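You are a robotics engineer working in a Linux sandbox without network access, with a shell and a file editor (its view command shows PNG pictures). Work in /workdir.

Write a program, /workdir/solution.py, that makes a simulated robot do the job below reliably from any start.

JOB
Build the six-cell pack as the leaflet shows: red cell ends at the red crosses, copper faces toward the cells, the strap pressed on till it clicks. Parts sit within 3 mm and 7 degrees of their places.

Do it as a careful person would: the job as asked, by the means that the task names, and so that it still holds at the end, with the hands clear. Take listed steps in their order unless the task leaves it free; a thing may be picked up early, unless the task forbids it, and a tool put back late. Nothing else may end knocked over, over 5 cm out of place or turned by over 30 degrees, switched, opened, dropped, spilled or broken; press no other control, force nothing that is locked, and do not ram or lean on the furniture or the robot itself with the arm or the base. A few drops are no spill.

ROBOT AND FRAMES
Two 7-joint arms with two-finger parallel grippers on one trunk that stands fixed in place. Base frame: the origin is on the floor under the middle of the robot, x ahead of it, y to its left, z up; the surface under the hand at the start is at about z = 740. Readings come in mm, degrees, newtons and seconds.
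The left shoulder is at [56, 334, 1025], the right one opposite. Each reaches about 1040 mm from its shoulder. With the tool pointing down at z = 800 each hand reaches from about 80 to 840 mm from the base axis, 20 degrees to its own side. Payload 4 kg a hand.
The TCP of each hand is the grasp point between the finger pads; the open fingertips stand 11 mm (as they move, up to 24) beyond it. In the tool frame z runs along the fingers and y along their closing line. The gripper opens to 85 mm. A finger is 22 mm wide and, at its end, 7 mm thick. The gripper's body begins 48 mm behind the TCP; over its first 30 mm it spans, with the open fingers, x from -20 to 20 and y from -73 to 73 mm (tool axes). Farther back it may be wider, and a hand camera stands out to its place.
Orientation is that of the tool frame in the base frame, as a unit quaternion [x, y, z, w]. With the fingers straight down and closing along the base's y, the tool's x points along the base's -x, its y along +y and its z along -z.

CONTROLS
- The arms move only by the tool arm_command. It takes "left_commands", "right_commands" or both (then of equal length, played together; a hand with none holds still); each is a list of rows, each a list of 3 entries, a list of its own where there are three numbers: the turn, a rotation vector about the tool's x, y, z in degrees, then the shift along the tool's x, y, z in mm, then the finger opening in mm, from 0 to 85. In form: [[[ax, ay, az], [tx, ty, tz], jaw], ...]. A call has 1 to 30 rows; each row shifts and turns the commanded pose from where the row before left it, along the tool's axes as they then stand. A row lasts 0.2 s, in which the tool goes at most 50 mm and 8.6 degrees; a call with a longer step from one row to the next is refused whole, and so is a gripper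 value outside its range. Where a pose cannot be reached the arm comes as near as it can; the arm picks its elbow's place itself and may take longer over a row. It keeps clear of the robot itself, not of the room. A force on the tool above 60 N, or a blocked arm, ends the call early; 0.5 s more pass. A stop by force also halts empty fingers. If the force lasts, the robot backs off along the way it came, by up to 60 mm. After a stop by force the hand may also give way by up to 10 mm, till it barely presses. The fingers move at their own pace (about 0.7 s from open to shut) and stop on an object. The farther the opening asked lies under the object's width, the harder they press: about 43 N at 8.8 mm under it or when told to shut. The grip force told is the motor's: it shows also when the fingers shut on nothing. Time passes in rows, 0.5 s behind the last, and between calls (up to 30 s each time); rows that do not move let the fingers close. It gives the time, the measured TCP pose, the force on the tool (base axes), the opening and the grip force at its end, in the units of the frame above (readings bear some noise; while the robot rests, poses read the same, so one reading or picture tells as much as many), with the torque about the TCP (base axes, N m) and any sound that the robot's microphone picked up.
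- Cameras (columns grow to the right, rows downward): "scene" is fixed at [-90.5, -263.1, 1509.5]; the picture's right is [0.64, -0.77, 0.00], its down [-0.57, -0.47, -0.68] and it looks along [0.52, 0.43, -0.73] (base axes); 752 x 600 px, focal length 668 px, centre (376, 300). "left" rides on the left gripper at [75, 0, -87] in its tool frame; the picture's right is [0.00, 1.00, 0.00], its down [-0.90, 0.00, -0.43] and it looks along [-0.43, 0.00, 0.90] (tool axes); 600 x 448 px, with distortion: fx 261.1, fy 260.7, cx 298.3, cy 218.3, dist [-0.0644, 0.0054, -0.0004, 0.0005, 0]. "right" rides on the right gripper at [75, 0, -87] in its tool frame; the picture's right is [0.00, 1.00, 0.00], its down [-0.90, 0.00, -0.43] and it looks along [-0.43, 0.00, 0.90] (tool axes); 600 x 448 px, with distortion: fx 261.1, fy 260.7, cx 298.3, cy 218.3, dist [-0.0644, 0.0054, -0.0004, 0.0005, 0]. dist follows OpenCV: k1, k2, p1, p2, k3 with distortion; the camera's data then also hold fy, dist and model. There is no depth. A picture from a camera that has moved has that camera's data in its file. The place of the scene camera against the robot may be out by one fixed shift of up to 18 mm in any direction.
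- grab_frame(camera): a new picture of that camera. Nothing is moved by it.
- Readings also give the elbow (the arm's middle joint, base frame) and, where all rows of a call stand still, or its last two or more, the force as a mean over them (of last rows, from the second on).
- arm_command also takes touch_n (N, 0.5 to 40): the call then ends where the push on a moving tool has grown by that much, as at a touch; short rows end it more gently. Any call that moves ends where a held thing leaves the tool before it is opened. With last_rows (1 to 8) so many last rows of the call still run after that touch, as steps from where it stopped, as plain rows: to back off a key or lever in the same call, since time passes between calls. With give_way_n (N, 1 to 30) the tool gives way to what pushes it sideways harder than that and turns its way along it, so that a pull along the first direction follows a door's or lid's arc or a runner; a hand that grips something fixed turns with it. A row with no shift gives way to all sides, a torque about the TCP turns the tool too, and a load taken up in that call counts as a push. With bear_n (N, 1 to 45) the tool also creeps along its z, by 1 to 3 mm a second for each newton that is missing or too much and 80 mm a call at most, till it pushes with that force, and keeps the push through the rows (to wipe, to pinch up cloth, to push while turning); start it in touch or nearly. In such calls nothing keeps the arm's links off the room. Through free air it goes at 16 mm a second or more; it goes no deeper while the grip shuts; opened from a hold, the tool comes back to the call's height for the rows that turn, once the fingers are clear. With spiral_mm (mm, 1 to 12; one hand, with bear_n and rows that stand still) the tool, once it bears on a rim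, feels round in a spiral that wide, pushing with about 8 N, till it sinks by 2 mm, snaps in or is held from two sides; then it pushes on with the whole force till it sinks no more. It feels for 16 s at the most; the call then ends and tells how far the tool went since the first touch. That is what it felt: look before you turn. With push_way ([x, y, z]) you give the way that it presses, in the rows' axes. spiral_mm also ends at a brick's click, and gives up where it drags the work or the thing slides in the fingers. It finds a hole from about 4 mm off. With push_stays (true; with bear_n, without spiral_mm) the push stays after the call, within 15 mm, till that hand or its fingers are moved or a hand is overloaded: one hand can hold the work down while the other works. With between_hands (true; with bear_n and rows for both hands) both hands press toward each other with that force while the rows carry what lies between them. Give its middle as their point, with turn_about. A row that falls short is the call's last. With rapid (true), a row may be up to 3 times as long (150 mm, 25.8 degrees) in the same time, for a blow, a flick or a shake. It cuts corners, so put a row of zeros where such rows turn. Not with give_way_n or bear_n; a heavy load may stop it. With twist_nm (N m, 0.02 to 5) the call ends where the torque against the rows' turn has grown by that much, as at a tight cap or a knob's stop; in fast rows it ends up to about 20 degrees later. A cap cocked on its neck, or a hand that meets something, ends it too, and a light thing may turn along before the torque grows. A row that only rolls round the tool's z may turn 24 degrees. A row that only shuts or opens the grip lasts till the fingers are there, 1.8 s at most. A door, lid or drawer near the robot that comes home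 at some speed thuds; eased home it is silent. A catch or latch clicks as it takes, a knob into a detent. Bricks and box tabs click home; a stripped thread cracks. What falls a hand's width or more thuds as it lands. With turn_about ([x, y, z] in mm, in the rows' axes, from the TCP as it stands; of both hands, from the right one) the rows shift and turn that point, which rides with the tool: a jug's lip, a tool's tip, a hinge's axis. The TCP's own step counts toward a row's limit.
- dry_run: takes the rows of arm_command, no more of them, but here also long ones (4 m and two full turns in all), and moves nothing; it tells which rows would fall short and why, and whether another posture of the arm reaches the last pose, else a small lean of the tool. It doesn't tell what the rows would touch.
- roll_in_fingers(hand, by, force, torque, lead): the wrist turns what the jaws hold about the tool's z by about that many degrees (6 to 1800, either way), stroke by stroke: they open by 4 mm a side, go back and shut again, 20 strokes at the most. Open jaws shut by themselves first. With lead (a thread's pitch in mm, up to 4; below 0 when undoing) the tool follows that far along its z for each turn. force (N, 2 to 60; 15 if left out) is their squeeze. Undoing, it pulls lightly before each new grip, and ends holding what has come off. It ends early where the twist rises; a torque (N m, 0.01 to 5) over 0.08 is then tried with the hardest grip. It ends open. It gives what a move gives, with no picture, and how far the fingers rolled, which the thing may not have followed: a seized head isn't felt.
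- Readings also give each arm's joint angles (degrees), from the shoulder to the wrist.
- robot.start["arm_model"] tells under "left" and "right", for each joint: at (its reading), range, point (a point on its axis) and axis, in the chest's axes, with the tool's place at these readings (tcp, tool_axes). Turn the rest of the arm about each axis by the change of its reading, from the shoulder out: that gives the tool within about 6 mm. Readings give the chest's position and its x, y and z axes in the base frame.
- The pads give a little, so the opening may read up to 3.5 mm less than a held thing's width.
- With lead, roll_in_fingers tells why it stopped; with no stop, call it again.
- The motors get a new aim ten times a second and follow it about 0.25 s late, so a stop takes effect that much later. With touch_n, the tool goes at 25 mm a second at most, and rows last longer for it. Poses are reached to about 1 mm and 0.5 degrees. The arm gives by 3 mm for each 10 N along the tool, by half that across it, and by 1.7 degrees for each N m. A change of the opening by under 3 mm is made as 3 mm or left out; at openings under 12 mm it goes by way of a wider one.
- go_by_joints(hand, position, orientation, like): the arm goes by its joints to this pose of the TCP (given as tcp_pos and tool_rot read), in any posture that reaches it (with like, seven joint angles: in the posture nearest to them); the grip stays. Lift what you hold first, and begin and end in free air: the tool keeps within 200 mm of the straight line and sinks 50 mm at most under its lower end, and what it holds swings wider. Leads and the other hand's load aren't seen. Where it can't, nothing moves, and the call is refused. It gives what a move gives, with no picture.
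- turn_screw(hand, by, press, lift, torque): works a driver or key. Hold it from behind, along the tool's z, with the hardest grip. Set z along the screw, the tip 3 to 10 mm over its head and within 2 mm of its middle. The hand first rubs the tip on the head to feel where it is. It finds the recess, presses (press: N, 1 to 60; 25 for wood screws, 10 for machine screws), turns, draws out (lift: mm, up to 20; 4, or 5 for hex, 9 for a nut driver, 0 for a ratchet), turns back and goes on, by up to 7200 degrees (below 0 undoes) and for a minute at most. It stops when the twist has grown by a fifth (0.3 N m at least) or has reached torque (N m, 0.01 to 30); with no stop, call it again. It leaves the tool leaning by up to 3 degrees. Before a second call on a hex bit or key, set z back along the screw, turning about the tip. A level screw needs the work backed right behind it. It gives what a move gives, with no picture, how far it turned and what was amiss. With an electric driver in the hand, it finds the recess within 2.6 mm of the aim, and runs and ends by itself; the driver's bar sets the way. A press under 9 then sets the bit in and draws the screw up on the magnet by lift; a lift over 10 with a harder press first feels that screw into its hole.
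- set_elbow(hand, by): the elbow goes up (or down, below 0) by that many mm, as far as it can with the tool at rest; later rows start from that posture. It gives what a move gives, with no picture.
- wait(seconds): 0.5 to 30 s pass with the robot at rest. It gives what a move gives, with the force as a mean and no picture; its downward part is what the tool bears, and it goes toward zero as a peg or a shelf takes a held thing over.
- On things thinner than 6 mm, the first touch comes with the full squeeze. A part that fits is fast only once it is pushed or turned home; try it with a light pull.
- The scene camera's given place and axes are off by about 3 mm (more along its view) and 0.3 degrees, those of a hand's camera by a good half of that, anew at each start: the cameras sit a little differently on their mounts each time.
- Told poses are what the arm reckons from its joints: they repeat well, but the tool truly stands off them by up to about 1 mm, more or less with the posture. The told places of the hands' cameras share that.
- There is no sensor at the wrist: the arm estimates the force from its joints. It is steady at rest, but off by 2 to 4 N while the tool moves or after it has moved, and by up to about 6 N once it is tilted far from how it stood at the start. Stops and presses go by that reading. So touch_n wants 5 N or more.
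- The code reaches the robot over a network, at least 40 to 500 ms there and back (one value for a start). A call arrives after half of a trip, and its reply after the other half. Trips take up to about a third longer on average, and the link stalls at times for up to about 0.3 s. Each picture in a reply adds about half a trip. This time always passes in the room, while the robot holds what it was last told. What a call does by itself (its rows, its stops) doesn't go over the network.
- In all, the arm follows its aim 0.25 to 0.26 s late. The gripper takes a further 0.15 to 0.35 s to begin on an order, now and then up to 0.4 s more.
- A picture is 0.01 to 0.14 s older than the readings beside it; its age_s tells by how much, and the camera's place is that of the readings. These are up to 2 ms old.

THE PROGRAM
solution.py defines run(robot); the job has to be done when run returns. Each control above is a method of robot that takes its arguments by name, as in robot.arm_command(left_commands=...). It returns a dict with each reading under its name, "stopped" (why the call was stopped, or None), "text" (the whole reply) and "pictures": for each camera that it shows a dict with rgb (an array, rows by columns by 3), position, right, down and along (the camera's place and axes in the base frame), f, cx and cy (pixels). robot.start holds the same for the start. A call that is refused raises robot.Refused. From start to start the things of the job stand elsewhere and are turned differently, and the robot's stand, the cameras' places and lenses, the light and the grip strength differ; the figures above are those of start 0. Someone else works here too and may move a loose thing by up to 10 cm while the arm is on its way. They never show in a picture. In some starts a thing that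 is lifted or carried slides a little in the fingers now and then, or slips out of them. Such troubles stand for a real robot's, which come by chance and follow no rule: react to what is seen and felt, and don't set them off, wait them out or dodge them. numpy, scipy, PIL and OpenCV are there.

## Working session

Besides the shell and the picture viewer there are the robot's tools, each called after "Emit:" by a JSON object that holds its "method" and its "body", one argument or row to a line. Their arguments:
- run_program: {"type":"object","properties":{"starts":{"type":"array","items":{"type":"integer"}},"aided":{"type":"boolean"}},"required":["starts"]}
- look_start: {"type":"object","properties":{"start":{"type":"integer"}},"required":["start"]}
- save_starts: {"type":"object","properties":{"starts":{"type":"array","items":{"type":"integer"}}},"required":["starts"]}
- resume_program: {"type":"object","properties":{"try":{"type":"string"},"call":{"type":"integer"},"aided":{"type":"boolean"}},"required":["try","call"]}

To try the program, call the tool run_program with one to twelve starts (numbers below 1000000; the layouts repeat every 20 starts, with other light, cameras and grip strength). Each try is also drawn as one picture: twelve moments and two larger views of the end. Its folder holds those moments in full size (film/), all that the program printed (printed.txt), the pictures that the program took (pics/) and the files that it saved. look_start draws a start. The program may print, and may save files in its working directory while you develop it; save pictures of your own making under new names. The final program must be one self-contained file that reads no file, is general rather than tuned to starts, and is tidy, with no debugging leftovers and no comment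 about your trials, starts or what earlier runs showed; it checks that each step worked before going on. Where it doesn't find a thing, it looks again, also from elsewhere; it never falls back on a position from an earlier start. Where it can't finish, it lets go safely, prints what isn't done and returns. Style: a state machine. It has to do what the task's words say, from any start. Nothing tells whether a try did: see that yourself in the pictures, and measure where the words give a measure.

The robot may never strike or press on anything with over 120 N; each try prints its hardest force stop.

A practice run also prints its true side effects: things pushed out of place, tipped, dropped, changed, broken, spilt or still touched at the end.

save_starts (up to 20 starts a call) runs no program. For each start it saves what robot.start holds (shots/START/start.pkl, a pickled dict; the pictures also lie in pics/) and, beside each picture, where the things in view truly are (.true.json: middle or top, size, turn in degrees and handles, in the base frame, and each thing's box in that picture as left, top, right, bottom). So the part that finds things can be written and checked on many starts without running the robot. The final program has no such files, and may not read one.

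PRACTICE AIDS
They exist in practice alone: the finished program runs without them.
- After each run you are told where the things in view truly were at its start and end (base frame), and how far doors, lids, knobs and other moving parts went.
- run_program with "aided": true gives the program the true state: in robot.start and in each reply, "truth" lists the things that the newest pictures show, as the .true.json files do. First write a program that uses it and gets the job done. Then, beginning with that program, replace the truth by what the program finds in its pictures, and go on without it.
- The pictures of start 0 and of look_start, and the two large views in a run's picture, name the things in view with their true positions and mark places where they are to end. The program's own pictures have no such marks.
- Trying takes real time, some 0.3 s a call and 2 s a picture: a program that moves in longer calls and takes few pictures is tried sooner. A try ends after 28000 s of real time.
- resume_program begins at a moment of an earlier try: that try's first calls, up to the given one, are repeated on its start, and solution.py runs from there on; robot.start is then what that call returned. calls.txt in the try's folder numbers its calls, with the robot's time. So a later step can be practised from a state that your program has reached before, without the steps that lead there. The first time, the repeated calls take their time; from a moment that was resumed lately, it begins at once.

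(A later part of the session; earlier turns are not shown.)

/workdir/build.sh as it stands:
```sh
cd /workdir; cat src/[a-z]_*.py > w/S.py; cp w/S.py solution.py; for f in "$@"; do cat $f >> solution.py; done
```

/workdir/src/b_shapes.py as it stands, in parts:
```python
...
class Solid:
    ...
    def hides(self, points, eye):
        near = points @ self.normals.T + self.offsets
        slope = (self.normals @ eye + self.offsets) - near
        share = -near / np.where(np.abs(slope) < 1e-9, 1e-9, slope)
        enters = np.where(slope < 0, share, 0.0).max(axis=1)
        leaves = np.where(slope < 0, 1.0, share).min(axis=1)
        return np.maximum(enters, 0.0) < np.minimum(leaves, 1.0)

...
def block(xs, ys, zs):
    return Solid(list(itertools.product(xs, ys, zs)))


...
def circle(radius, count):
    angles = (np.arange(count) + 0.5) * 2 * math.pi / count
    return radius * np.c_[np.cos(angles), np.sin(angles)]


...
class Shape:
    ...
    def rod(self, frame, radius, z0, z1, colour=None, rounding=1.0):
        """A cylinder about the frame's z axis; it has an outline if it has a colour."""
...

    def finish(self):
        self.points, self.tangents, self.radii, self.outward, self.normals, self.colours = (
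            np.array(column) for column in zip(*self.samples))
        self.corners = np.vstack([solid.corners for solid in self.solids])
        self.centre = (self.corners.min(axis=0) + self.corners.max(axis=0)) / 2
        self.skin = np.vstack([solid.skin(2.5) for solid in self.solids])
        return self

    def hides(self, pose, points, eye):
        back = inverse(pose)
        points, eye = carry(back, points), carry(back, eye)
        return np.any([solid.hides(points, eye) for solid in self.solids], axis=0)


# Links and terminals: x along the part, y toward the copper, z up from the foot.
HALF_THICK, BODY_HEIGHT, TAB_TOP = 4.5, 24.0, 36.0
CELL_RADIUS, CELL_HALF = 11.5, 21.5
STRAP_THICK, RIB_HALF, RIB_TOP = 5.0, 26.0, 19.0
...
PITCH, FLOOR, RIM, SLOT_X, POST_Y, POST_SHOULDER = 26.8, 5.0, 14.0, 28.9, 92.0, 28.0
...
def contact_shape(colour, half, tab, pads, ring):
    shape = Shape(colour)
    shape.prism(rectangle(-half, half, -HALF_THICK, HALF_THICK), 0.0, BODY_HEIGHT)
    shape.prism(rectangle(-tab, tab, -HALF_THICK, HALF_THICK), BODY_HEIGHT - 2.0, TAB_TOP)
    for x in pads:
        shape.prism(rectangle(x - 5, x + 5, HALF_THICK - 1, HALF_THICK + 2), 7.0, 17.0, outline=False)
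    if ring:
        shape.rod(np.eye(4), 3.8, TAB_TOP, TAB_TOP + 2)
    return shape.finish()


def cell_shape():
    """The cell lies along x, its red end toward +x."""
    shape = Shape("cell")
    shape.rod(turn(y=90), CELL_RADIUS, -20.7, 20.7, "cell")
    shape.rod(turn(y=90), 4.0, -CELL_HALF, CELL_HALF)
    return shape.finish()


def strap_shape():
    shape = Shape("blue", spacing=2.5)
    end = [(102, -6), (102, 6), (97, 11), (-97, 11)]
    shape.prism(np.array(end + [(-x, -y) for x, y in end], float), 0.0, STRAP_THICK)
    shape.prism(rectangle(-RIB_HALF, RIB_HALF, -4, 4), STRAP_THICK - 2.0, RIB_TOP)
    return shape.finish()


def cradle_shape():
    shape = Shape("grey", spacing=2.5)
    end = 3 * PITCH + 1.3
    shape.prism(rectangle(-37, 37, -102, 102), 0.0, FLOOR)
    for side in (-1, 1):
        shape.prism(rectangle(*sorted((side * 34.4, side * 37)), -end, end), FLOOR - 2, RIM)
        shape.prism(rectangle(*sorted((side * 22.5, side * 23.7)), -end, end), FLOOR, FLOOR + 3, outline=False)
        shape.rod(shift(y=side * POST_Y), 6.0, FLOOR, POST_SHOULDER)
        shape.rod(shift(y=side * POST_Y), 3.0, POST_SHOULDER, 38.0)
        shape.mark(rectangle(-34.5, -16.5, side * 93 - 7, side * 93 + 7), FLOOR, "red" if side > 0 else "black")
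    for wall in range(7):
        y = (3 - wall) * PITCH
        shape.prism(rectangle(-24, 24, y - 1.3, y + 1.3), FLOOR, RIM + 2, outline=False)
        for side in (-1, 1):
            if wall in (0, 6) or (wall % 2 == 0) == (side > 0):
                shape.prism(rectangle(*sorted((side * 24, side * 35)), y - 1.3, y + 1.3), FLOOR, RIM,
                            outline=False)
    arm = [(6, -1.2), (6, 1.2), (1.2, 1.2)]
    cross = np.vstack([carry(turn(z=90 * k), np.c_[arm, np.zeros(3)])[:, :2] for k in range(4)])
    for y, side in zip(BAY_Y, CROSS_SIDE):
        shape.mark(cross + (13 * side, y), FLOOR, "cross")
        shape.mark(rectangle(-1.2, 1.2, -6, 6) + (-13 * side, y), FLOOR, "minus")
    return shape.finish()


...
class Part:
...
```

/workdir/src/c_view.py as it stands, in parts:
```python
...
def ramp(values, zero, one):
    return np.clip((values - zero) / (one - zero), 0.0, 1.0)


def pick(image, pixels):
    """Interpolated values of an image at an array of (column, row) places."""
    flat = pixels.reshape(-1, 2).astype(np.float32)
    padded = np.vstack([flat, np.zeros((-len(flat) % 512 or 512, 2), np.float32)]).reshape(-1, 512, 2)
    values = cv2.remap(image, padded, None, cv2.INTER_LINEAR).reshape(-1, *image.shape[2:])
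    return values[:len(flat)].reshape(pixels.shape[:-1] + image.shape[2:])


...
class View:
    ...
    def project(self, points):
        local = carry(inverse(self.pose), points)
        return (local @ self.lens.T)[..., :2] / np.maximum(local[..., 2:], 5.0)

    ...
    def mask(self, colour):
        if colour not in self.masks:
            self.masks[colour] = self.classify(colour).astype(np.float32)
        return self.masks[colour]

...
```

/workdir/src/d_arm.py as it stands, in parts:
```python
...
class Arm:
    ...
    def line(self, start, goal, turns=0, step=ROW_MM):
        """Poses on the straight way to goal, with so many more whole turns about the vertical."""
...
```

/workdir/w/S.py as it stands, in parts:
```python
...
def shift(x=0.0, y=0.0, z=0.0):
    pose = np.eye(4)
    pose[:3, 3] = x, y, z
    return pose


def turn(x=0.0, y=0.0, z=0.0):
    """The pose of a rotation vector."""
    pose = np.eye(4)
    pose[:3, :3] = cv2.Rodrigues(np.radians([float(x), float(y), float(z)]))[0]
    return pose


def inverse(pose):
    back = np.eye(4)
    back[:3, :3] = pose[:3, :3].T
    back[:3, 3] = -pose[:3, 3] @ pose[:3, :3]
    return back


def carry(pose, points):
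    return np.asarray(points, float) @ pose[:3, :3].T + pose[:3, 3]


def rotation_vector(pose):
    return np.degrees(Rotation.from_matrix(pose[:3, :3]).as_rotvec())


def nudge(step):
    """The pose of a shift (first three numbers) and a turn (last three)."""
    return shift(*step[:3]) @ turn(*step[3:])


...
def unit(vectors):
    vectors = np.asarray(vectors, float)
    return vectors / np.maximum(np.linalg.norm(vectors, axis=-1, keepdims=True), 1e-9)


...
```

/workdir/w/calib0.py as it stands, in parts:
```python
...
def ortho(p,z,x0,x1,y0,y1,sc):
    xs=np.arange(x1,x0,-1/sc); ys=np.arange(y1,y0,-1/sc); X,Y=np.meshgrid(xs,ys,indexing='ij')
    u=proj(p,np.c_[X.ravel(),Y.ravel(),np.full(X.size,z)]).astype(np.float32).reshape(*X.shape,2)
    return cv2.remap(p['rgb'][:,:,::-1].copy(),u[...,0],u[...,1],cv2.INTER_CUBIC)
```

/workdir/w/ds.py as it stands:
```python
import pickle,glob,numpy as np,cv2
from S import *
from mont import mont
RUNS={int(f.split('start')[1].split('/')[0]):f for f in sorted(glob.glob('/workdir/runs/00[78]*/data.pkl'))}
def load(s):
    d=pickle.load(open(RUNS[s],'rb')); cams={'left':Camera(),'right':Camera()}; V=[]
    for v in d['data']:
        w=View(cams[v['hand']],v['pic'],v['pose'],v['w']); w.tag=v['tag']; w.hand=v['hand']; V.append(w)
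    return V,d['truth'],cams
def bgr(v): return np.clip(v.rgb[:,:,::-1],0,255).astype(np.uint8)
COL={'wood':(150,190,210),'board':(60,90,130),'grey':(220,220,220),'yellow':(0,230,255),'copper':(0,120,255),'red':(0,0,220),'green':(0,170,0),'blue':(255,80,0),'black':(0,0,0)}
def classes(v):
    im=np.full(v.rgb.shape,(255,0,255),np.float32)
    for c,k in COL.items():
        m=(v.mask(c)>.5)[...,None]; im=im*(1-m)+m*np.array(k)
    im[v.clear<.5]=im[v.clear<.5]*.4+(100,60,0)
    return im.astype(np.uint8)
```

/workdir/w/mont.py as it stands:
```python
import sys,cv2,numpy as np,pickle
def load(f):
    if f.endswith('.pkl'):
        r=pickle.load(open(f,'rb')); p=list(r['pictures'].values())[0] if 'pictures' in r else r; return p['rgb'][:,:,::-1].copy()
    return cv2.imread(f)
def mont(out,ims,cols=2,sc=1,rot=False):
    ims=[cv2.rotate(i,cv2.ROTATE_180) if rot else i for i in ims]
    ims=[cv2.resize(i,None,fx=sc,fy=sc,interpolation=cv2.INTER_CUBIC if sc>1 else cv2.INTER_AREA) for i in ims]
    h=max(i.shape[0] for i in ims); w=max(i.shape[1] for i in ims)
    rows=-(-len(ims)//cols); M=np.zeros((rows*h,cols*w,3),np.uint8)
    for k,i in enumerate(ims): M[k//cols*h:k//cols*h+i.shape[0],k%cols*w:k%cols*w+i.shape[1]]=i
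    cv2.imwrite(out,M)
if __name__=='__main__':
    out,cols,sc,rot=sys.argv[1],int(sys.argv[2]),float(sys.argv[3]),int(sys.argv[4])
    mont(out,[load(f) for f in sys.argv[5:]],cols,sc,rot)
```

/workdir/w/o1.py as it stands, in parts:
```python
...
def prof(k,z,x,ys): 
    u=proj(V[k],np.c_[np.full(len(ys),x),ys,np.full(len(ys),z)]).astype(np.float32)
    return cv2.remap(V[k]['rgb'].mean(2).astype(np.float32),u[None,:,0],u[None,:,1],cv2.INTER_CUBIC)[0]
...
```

```bash
cd /workdir && git init -q 2>/dev/null; mv src/d_arm.py src/g_arm.py && cat > src/d_fit.py <<'E'
# ---------------------------------------------------------------- fitting shapes to pictures

# How far a fit may take a part from its first guess: three shifts, three turns.
LOOSE = (15.0, 15.0, 6.0, 10.0, 10.0, 25.0)
LEVEL = (15.0, 15.0, 0.3, 0.1, 0.1, 10.0)
MOUNT_SLACK = (3.0, 3.0, 3.0, 0.4, 0.4, 0.4)


def neighbours(part, others, distance=90.0):
    return [other for other in others if other is not part and np.linalg.norm(other.centre - part.centre)
            < distance + other.shape.radius + part.shape.radius]


def beyond(points, eye):
    return eye + 3.0 * (points - eye)


def expected_edges(view, part, others):
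    """The part's edge samples that should show: places in its frame, outward steps, colours."""
    shape, back = part.shape, inverse(part.pose)
    eye = carry(back, view.eye)
    flat = shape.normals.any(axis=1)
    rays = unit(shape.points - eye)
    across = np.cross(shape.tangents, rays)
    rim = np.flatnonzero(~flat & (np.linalg.norm(across, axis=1) > 0.25))
    marks = np.flatnonzero(flat & ((shape.normals * rays).sum(axis=1) < -0.3))
    index = np.r_[rim, rim, marks]
    outward = np.vstack([unit(across[rim]), -unit(across[rim]), shape.outward[marks]])
    points = shape.points[index] + shape.radii[index, None] * outward
    probes = np.where(flat[index, None], points + 0.3 * shape.normals[index], beyond(points + 0.7 * outward, eye))
    shows = ~shape.hides(np.eye(4), probes, eye)
    shows &= ~(flat[index] & shape.hides(np.eye(4), probes + 1.2 * outward, eye))
    index, points, outward = index[shows], points[shows], outward[shows]
    placed = carry(part.pose, points + 1.2 * outward)
    shows = pick(view.clear, view.project(placed)) > 0.99
    for other in others:
        alike = other.shape.colour == shape.colour
        shows &= ~other.shape.hides(other.pose, beyond(placed, view.eye) if alike else placed, view.eye)
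        shows &= ~other.shape.hides(other.pose, carry(part.pose, points - 0.8 * outward), view.eye)
    return points[shows], shape.tangents[index][shows], outward[shows], shape.colours[index][shows]


def measure_edges(view, part, others, reach):
    """Looks for each expected edge within reach pixels.

    Gives the samples' places in the part's frame, the edges' normals and places in the picture,
    and which of them were found.
    """
    points, tangents, outward, colours = expected_edges(view, part, others)
    pixels = view.project(carry(part.pose, points))
    along = unit(view.project(carry(part.pose, points + tangents)) - pixels)
    normals = along[:, ::-1] * (1, -1)
    normals *= np.sign(((view.project(carry(part.pose, points + outward)) - pixels) * normals).sum(axis=1))[:, None]
    steps = np.arange(-reach - 2.0, reach + 2.1, 0.5)
    lines = pixels[:, None] + steps[None, :, None] * normals[:, None]
    profile = np.zeros(lines.shape[:2], np.float32)
    for colour in set(colours):
        profile[colours == colour] = pick(view.mask(colour), lines[colours == colour])
    drop = (profile[:, :-8] + profile[:, 1:-7] + profile[:, 2:-6]
            - profile[:, 6:-2] - profile[:, 7:-1] - profile[:, 8:]) / 3
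    drop *= ndimage.minimum_filter1d(pick(view.clear, lines), 9, axis=1)[:, 4:-4]
    best = (ndimage.uniform_filter1d(drop, 3, axis=1) - 0.1 * np.abs(steps[4:-4]) / reach).argmax(axis=1)
    found = drop[np.arange(len(best)), best] > 0.35
    pixels = pixels + steps[4:-4][best, None] * normals
    steps = np.arange(-2.0, 2.1, 0.5)
    for _ in range(2):
        rgb = pick(view.rgb, pixels[:, None] + steps[None, :, None] * normals[:, None])
        contrast = rgb[:, 0] - rgb[:, -1]
        inside = np.einsum("nsc,nc->ns", rgb - rgb[:, -1:], contrast) / ((contrast ** 2).sum(axis=1)[:, None] + 1.0)
        pixels = pixels + np.clip(0.5 * np.clip(inside, -0.2, 1.2).sum(axis=1) - 2.25, -1, 1)[:, None] * normals
    return points, normals, pixels, found & (np.linalg.norm(contrast, axis=1) > 10.0)


def edge_errors(view, placed, normals, pixels):
    """Pixel errors, their slopes by the points' places, and the error that counts as a match."""
    local = carry(inverse(view.pose), placed)
    depth = np.maximum(local[:, 2:], 5.0)
    errors = ((view.project(placed) - pixels) * normals).sum(axis=1)
    slopes = normals * np.diag(view.lens)[:2] / depth
    slopes = np.c_[slopes, -(slopes * local[:, :2] / depth).sum(axis=1)]
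    return errors, slopes @ view.pose[:3, :3].T, 0.6 + 0.5 * view.lens[0, 0] / depth[:, 0]


def twist_slopes(frame, placed, slopes):
    slopes = slopes @ frame[:3, :3]
    return np.c_[slopes, np.radians(np.cross(carry(inverse(frame), placed), slopes))]


def twist_of(pose):
    return np.r_[pose[:3, 3], rotation_vector(pose)]


def fit(part, views, others=(), slack=LOOSE, axes=np.eye(4), reaches=(7, 4, 2.5, 2.5), camera=None):
    """Moves the part onto its edges in the views; gives the share and number of edges that match.

    The slack is meant along the given axes. A camera that is given has its mount fitted too.
    """
    others = neighbours(part, others)
    frame = shift(*(part.centre - axes[:3, 3])) @ axes
    first = inverse(frame) @ part.pose
    stiffness = np.diag(1.0 / np.r_[slack, MOUNT_SLACK] ** 2)
    for reach in reaches:
        edges = [measure_edges(view, part, others, reach) for view in views]
        for _ in range(4):
            moved = part.pose @ inverse(first)
            matrix = stiffness.copy()
            pull = stiffness @ np.r_[twist_of(inverse(frame) @ moved),
                                     twist_of(camera.correction) if camera else np.zeros(6)]
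            matched = expected = 0
            for view, (points, normals, pixels, found) in zip(views, edges):
                placed = carry(part.pose, points)
                errors, slopes, allowed = edge_errors(view, placed, normals, pixels)
                rows = np.c_[twist_slopes(moved, placed, slopes),
                             -twist_slopes(view.pose, placed, slopes) * (view.camera is camera)]
                weights = found / (1.0 + (errors / (0.25 * reach * allowed)) ** 2) / allowed ** 2
                matrix += rows.T @ (rows * weights[:, None])
                pull += rows.T @ (errors * weights)
                matched += np.sum(found & (np.abs(errors) < allowed))
                expected += len(found)
            step = -np.linalg.solve(matrix, pull)
            part.pose = moved @ nudge(step[:6]) @ first
            if camera:
                camera.correction = camera.correction @ nudge(step[6:])
    return matched / max(expected, 1), int(matched)


def sense(part, views, others=()):
    """Above 0 where the views show the part's telling patches on its one side and not on the other."""
    shape, votes = part.shape, 0.0
    others = neighbours(part, others)
    for sign, pose in ((1, part.pose), (-1, part.pose @ turn(z=180))):
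        spots, normals = carry(pose, shape.spots), shape.spot_normals @ pose[:3, :3].T
        for view in views:
            pixels = view.project(spots)
            weights = ramp((unit(view.eye - spots) * normals).sum(axis=1), 0.15, 0.5) * pick(view.clear, pixels)
            for other in others:
                weights *= ~other.shape.hides(other.pose, spots + 1.5 * normals, view.eye)
            nearness = 170.0 / np.linalg.norm(view.eye - part.centre)
            shown = pick(view.mask(shape.spot_colour), pixels)
            votes += sign * nearness ** 2 * np.mean(weights * (2.5 * shown - 1.0))
    return votes


E
python - <<'E'
import re
s=open('/workdir/src/b_shapes.py').read()
s=s.replace('''    def finish(self):
''','''    def patches(self, colour, spots, normals):
        """Places whose colour tells the shape from itself turned half round its z axis."""
        self.spot_colour, self.spots = colour, np.array(spots, float)
        self.spot_normals = unit(np.broadcast_to(normals, self.spots.shape))

    def finish(self):
''')
s=s.replace('''        self.skin = np.vstack''','''        self.radius = np.linalg.norm(self.corners - self.centre, axis=1).max()
        self.skin = np.vstack''')
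s=s.replace('''        points, eye = carry(back, points), carry(back, eye)
        return np.any([solid.hides(points, eye) for solid in self.solids], axis=0)
''','''        points, eye = carry(back, points), carry(back, eye)
        hidden = self.box.hides(points, eye)
        if hidden.any():
            hidden[hidden] = np.any([solid.hides(points[hidden], eye) for solid in self.solids], axis=0)
        return hidden
''')
s=s.replace('''        self.centre = (self.corners.min(axis=0) + self.corners.max(axis=0)) / 2
''','''        self.box = block(*zip(self.corners.min(axis=0), self.corners.max(axis=0)))
        self.centre = self.box.corners.mean(axis=0)
''')
s=s.replace('''        shape.rod(np.eye(4), 3.8, TAB_TOP, TAB_TOP + 2)
''','''        shape.rod(np.eye(4), 3.8, TAB_TOP, TAB_TOP + 2)
    shape.patches("copper", [(x + dx, HALF_THICK + 2, z) for x in pads for dx in (-2, 0, 2) for z in (10, 12, 14)],
                  (0, 1, 0))
''')
s=s.replace('''    shape.rod(turn(y=90), 4.0, -CELL_HALF, CELL_HALF)
''','''    shape.rod(turn(y=90), 4.0, -CELL_HALF, CELL_HALF)
    around = np.c_[np.zeros(16), circle(1.0, 16)]
    shape.patches("red", CELL_RADIUS * around + (15, 0, 0), around)
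''')
s=s.replace('''STRAP_THICK - 2.0, RIB_TOP)
''','''STRAP_THICK - 2.0, RIB_TOP)
    shape.patches("blue", [(0, 0, RIB_TOP)], (0, 0, 1))
''')
s=s.replace('''FLOOR, "minus")
    return''','''FLOOR, "minus")
    shape.patches("red", [(x, y, FLOOR) for x in (-30, -25, -20) for y in (90, 93, 96)], (0, 0, 1))
    return''')
open('/workdir/src/b_shapes.py','w').write(s)
E
bash build.sh; cat >> w/ds.py <<'E'
KIND={'cell link':'link','green cell':'cell','red terminal':'red terminal','black terminal':'black terminal','cell strap':'strap','cell cradle':'cradle'}
def overlay(v,parts,centre,r,sc,others=(),reach=2.5):
    u=v.project(np.array([centre],float))[0]; M=np.array([[-sc,0,sc*(u[0]+r)],[0,-sc,sc*(u[1]+r)]])
    im=cv2.warpAffine(bgr(v),M,(int(2*r*sc),int(2*r*sc)),flags=cv2.INTER_CUBIC)
    for p in parts:
        pts,n,px,f=measure_edges(v,p,neighbours(p,others),reach)
        m=v.project(carry(p.pose,pts))
        for a,b,ok in zip(m,px,f):
            a=M@[*a,1]; b=M@[*b,1]
            cv2.circle(im,tuple(np.round(a).astype(int)),1,(255,255,0) if ok else (255,0,255),-1)
            if ok: cv2.line(im,tuple(np.round(a).astype(int)),tuple(np.round(b).astype(int)),(0,0,255),1)
    return im
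def tw(p): return np.round(twist_of(p),2)
E
cat > w/t1.py <<'E'
from ds import *
import time,sys
np.set_printoptions(suppress=True,precision=2,linewidth=150)
ims=[]
for s in RUNS:
    V,T,C=load(s)
    t=[t for t in T if t['name']=='cell cradle'][0]
    for h in ('right','left'):
        vs=[v for v in V if v.hand==h and v.tag=='calib']
        p=Part('cradle',shift(t['centre'][0],t['centre'][1],740)@turn(z=t['yaw']+90))
        t0=time.time()
        q=fit(p,vs,slack=(15,15,2,.1,.1,10),camera=C[h],reaches=(9,6,4,2.5,2.5,2.5))
        print(s,h,len(vs),np.round(q,2),tw(p.pose),tw(C[h].correction),round(sense(p,vs),2),round(time.time()-t0,2))
    if s in(6,12): ims+=[overlay(v,[p],p.centre,170,2.5) for v in vs[:1]+vs[3:4]]
mont('m.png',ims,2)
E
cd w; python t1.py
```

```text
12 right 6 [   0.92 2149.  ] [562.14 -59.59 740.3   -0.04   0.11  -0.04] [-0.09 -1.1   0.05 -0.16  0.05  0.1 ] 12.14 0.9
12 left 4 [   0.92 1414.  ] [562.66 -58.95 740.24   0.04  -0.04  -0.4 ] [ 0.72  1.71 -0.19 -0.07 -0.08  0.51] 8.53 0.61
8 right 6 [   0.86 2014.  ] [562.16  40.62 740.     0.01   0.13   0.01] [ 1.43 -2.39 -3.01 -0.48 -0.08 -0.38] 11.91 0.87
8 left 6 [   0.89 2078.  ] [561.54  38.58 740.84   0.05   0.01   0.19] [-1.6  -1.42 -0.   -0.26  0.03 -0.34] 10.09 0.89
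13 right 6 [   0.9 2119. ] [512.79 -10.62 740.01   0.     0.12  -0.25] [ 0.05 -0.82 -2.65 -0.04  0.06 -0.04] 11.99 0.84
13 left 6 [   0.91 2139.  ] [511.88  -8.33 739.05   0.12   0.1   -0.12] [-0.   -1.95 -0.81 -0.22 -0.07  0.2 ] 10.33 0.79
17 right 6 [   0.94 2193.  ] [561.74 -59.83 740.49   0.     0.01  -0.23] [-1.09  0.71 -2.31 -0.31 -0.08  0.16] 11.4 0.84
17 left 5 [   0.95 1967.  ] [559.88 -60.15 740.35   0.04  -0.01  -0.1 ] [ 2.56  0.93 -2.19 -0.24 -0.08  0.03] 11.05 0.67
18 right 6 [   0.95 2219.  ] [512.24  -9.28 740.51   0.01   0.03  -0.02] [ 1.19 -0.4   1.35 -0.29 -0.07  0.06] 11.93 0.77
18 left 6 [   0.95 2222.  ] [514.5   -9.79 740.98   0.04  -0.07   0.05] [ 0.63 -0.48  1.62 -0.04 -0.11  0.07] 10.32 0.76
2 right 6 [   0.93 2177.  ] [511.84 -10.77 740.28  -0.08   0.03  -0.13] [ 1.42 -0.83 -1.   -0.4   0.24  0.07] 11.96 0.78
2 left 6 [   0.92 2162.  ] [511.48 -10.83 739.82   0.03  -0.     0.1 ] [-1.19 -0.13 -4.59 -0.39  0.12  0.14] 9.94 0.76
5 right 3 [   0.88 1062.  ] [611.65  91.3  738.93   0.     0.03   0.26] [ 1.2   0.16 -0.9  -0.08 -0.08 -0.02] 6.44 0.38
5 left 6 [   0.87 2039.  ] [612.51  91.19 739.2    0.08   0.07  -0.16] [ 1.64 -0.39 -0.21 -0.35  0.11  0.24] 10.12 0.75
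6 right 4 [   0.89 1364.  ] [611.27  39.31 740.25  -0.05   0.12   0.8 ] [-2.25 -0.8   1.43 -0.23  0.44 -0.78] 7.96 0.54
6 left 6 [   0.87 2043.  ] [609.46  41.64 737.74   0.11   0.13  -0.05] [-0.41 -2.19 -0.56 -0.23 -0.15 -0.1 ] 10.08 0.77
7 right 6 [   0.9 2101. ] [562.34  40.9  739.76   0.01   0.01  -0.02] [ 0.04 -0.42  1.51 -0.53 -0.11  0.05] 11.85 0.75
7 left 6 [   0.91 2115.  ] [563.37  40.73 739.41   0.05   0.06  -0.12] [-0.11  1.23 -0.76 -0.3   0.17  0.29] 9.79 0.75
```

View /workdir/w/m.png

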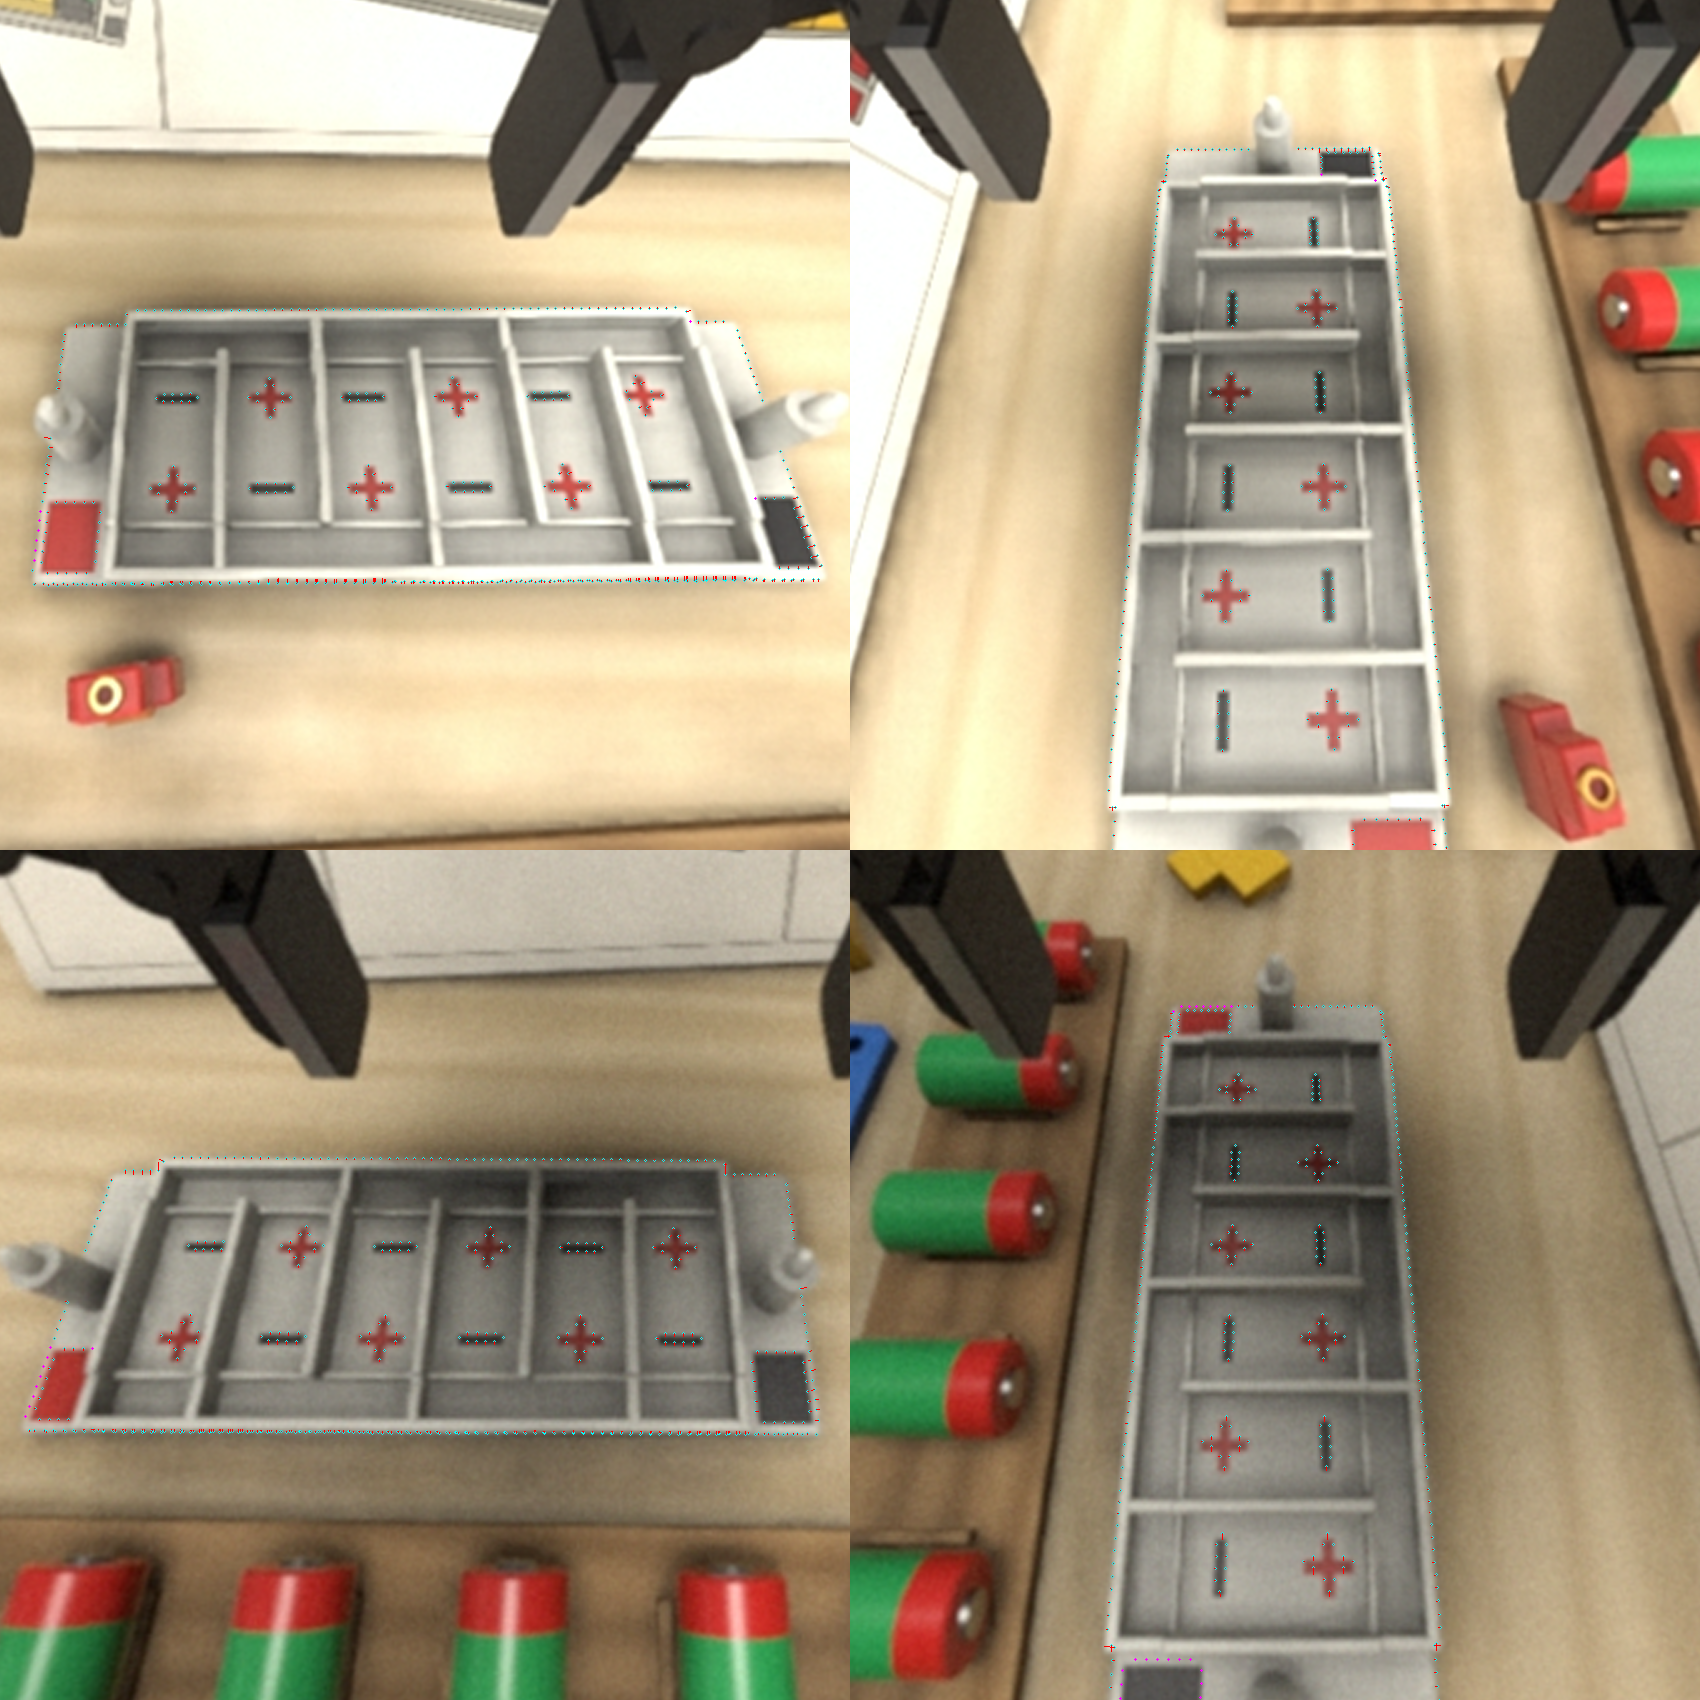

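```bash
cd /workdir/w && cat >> ds.py <<'E'
def calib(s):
    V,T,C=load(s)
    t=[t for t in T if t['name']=='cell cradle'][0]
    for h in ('right','left'):
        vs=[v for v in V if v.hand==h and v.tag=='calib']
        p=Part('cradle',shift(t['centre'][0],t['centre'][1],740)@turn(z=t['yaw']+90))
        fit(p,vs,slack=(15,15,.7,.1,.1,10),camera=C[h],reaches=(9,5,2.5,2.5))
    return V,T,C,p
import collections
def resid(acc,v,p,others=(),reach=3):
    pts,tan,out,col=expected_edges(v,p,neighbours(p,others)); _,n,px,f=measure_edges(v,p,neighbours(p,others),reach)
    pl=carry(p.pose,pts); e,sl,_=edge_errors(v,pl,n,px)
    k=(sl*(out@p.pose[:3,:3].T)).sum(1)
    return pts[f],tan[f],out[f],col[f],(-e/k)[f],(-e)[f]
E
cat > t2.py <<'E'
from ds import *
np.set_printoptions(suppress=True,precision=2,linewidth=150)
acc=collections.defaultdict(list); ortho=[]
for s in list(RUNS)[:6]:
    V,T,C,p=calib(s)
    for v in V:
        if v.tag!='calib': continue
        q=Part('cradle',p.pose.copy()); fit(q,[v],slack=(3,3,2,.5,.5,1),reaches=(4,2.5,2.5))
        for pt,t,o,c,mm,px in zip(*resid(acc,v,q,reach=4)):
            ax=np.argmax(abs(t))
            if c in('red','black'): key=(c,tuple(np.round(o).astype(int)))
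            elif c=='grey': key=(c,ax,round(abs(pt[1-ax])/2)*2 if ax<2 else 0,round(pt[2]/5)*5)
            else: key=(c,tuple(np.round(o*[np.sign(pt[0]),1,1]).astype(int)),round(abs(pt[0])) if ax==1 else 0)
            acc[key].append(mm)
        for z in (14,):
            g=np.stack(np.meshgrid(np.arange(-45,45,.125),np.arange(-110,110,.125),indexing='ij'),-1)
            P=carry(q.pose,np.dstack([g,np.full(g.shape[:2],z)]))
            if s==12: ortho.append(pick(v.rgb,v.project(P)))
for k in sorted(acc,key=str):
    a=np.array(acc[k])
    if len(a)>30: print(k,len(a),np.median(a).round(2),a.std().round(2))
o=np.median(ortho,0); cv2.imwrite('m.png',np.clip(o[::-1,::-1,::-1]*.9,0,255).astype(np.uint8))
E
python t2.py | sed 's/np.int64//g;s/np.str_//g'
```

```text
(('black'), ((-1), (0), (0))) 248 -0.24 0.3
(('black'), ((0), (-1), (0))) 284 0.25 0.21
(('black'), ((0), (1), (0))) 128 -0.33 0.14
(('black'), ((1), (0), (0))) 212 0.13 0.23
(('cross'), ((-1), (0), (0)), 12) 797 0.07 0.36
(('cross'), ((-1), (0), (0)), 7) 403 -0.14 0.27
(('cross'), ((0), (-1), (0)), 0) 1166 0.12 0.33
(('cross'), ((0), (1), (0)), 0) 1147 0.07 0.28
(('cross'), ((1), (0), (0)), 14) 797 0.21 0.3
(('cross'), ((1), (0), (0)), 19) 398 0.05 0.29
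(('grey'), (0), 102, 5) 1956 -0.04 0.83
(('grey'), (0), 82, 15) 184 0.8 0.39
(('grey'), (1), 36, 0) 2769 -0.3 0.44
(('grey'), (1), 36, 15) 6590 -0.02 0.24
(('grey'), (1), 36, 5) 4244 -0.07 0.56
(('grey'), (2), 0, 0) 134 0.18 0.5
(('grey'), (2), 0, 10) 68 0.42 0.48
(('minus'), ((-1), (0), (0)), 12) 1595 0.04 0.35
(('minus'), ((0), (-1), (0)), 0) 365 0.02 0.25
(('minus'), ((0), (1), (0)), 0) 355 -0.03 0.25
(('minus'), ((1), (0), (0)), 14) 1595 0.18 0.29
(('red'), ((-1), (0), (0))) 258 -0.27 0.4
(('red'), ((0), (-1), (0))) 144 -0.22 0.15
(('red'), ((0), (1), (0))) 294 0.1 0.21
(('red'), ((1), (0), (0))) 234 0.19 0.33
```

View /workdir/w/m.png

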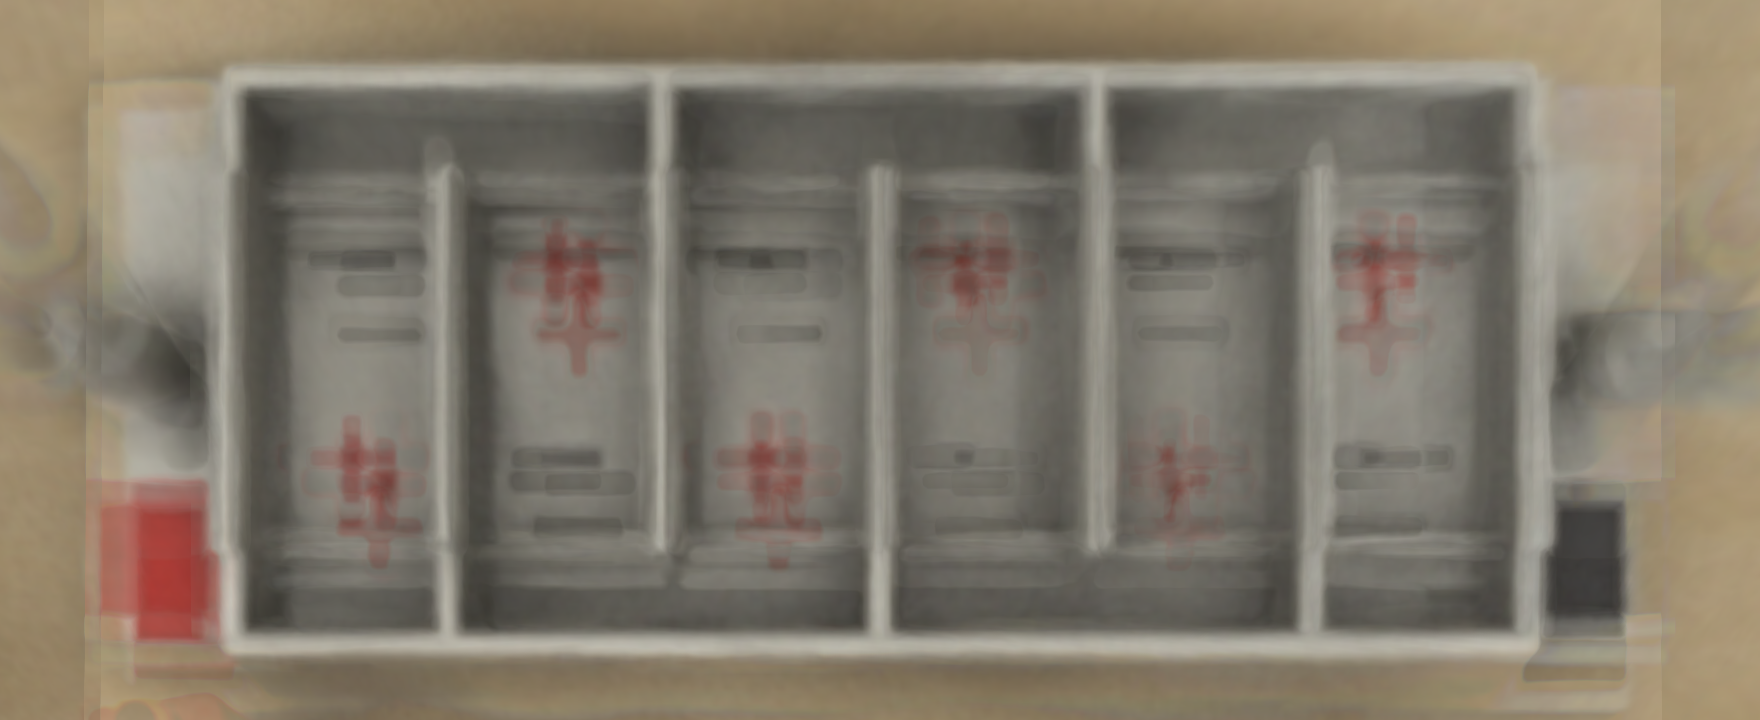

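```bash
cd /workdir/w && cat > t3.py <<'E'
from ds import *
np.set_printoptions(suppress=True,precision=2,linewidth=150)
L=[]
for s in (12,17,18,2):
    V,T,C,p=calib(s)
    for v in V:
        if v.tag!='calib': continue
        q=Part('cradle',p.pose.copy()); fit(q,[v],slack=(3,3,2,.5,.5,1),reaches=(4,2.5,2.5)); v.masks={}
        L.append((v,q))
def centre(prof,t):
    k=prof.argmax(); h=(prof[k]+max(prof[:k+1].min(),prof[k:].min()))/2
    a=k; b=k
    while a>0 and prof[a]>h: a-=1
    while b<len(t)-1 and prof[b]>h: b+=1
    return (t[a]+t[b])/2,t[b]-t[a]
t=np.arange(-4,4,.05)
for x0,ys in ((29,(-80.4,-26.8,26.8,80.4)),(-29,(-80.4,-53.6,0,53.6,80.4)),(0,(-53.6,-26.8,0,26.8,53.6))):
  for y0 in ys:
    A=[];B=[];W=[]
    for v,q in L:
        P=np.stack(np.broadcast_arrays(x0+np.arange(-3,3.1,1)[:,None],y0+t[None],14.),-1)
        px=v.project(carry(q.pose,P))
        if pick(v.clear,px).min()<1: continue
        c,w=centre(pick(v.rgb,px).mean((0,2)),t); e=carry(inverse(q.pose),v.eye)
        k=(y0-e[1])/(e[2]-14)
        if abs(k)<.8: A.append([1,k]);B.append(c);W.append(w)
    r=np.linalg.lstsq(np.array(A),np.array(B),rcond=None)[0]
    print(x0,y0,len(A),'y',round(y0+r[0],2),'z',round(14+r[1]*(e[2]-14)/(e[2]-14),2),'w',np.median(W).round(2))
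for x0 in (-35.7,35.7):
    A=[];B=[];W=[]
    for v,q in L:
        P=np.stack(np.broadcast_arrays(x0+t[None],np.r_[-20:-8:1.,8:20:1.][:,None],14.),-1)
        px=v.project(carry(q.pose,P))
        if pick(v.clear,px).min()<1: continue
        c,w=centre(pick(v.rgb,px)[...,2].mean(0),t); e=carry(inverse(q.pose),v.eye)
        k=(x0-e[0])/(e[2]-14); A.append([1,k]);B.append(c);W.append(w)
    A=np.array(A);B=np.array(B);W=np.array(W); o=np.argsort(A[:,1]); print(x0,np.c_[A[o,1],B[o]+x0,W[o]][::4].T)
E
python t3.py
```

```text
29 -80.4 39 y -80.23 z 15.8 w 2.25
29 -26.8 41 y -26.75 z 15.07 w 2.75
29 26.8 43 y 27.09 z 14.75 w 2.8
29 80.4 39 y 80.54 z 15.91 w 2.0
-29 -80.4 39 y -81.16 z 13.94 w 2.95
-29 -53.6 41 y -53.49 z 15.25 w 2.75
-29 0 45 y 0.1 z 14.92 w 2.6
-29 53.6 43 y 53.78 z 14.94 w 2.55
-29 80.4 39 y 81.21 z 14.05 w 2.75
0 -53.6 41 y -53.42 z 17.12 w 2.6
0 -26.8 41 y -26.66 z 17.06 w 2.45
0 0 45 y 0.2 z 16.75 w 2.4
0 26.8 43 y 27.06 z 16.79 w 2.45
0 53.6 43 y 53.92 z 16.77 w 2.35
-35.7 [[ -0.28  -0.26  -0.22  -0.21  -0.2   -0.19   0.08   0.09   0.09   0.1    0.7    0.75]
 [-35.68 -35.58 -35.58 -35.58 -35.58 -35.68 -36.   -36.15 -36.15 -36.25 -35.98 -36.2 ]
 [  2.35   2.85   2.65   2.65   2.65   2.55   3.     3.     3.2    3.     2.95   2.6 ]]
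35.7 [[ 0.18  0.2   0.21  0.21  0.26  0.27  0.51  0.51  0.52  0.52  1.31  1.37]
 [34.9  34.77 34.8  35.   35.32 35.25 35.15 34.82 35.07 35.15 34.95 37.47]
 [ 3.9   4.05  3.8   3.5   2.85  3.    2.6   2.55  2.95  3.    3.6   2.05]]
```

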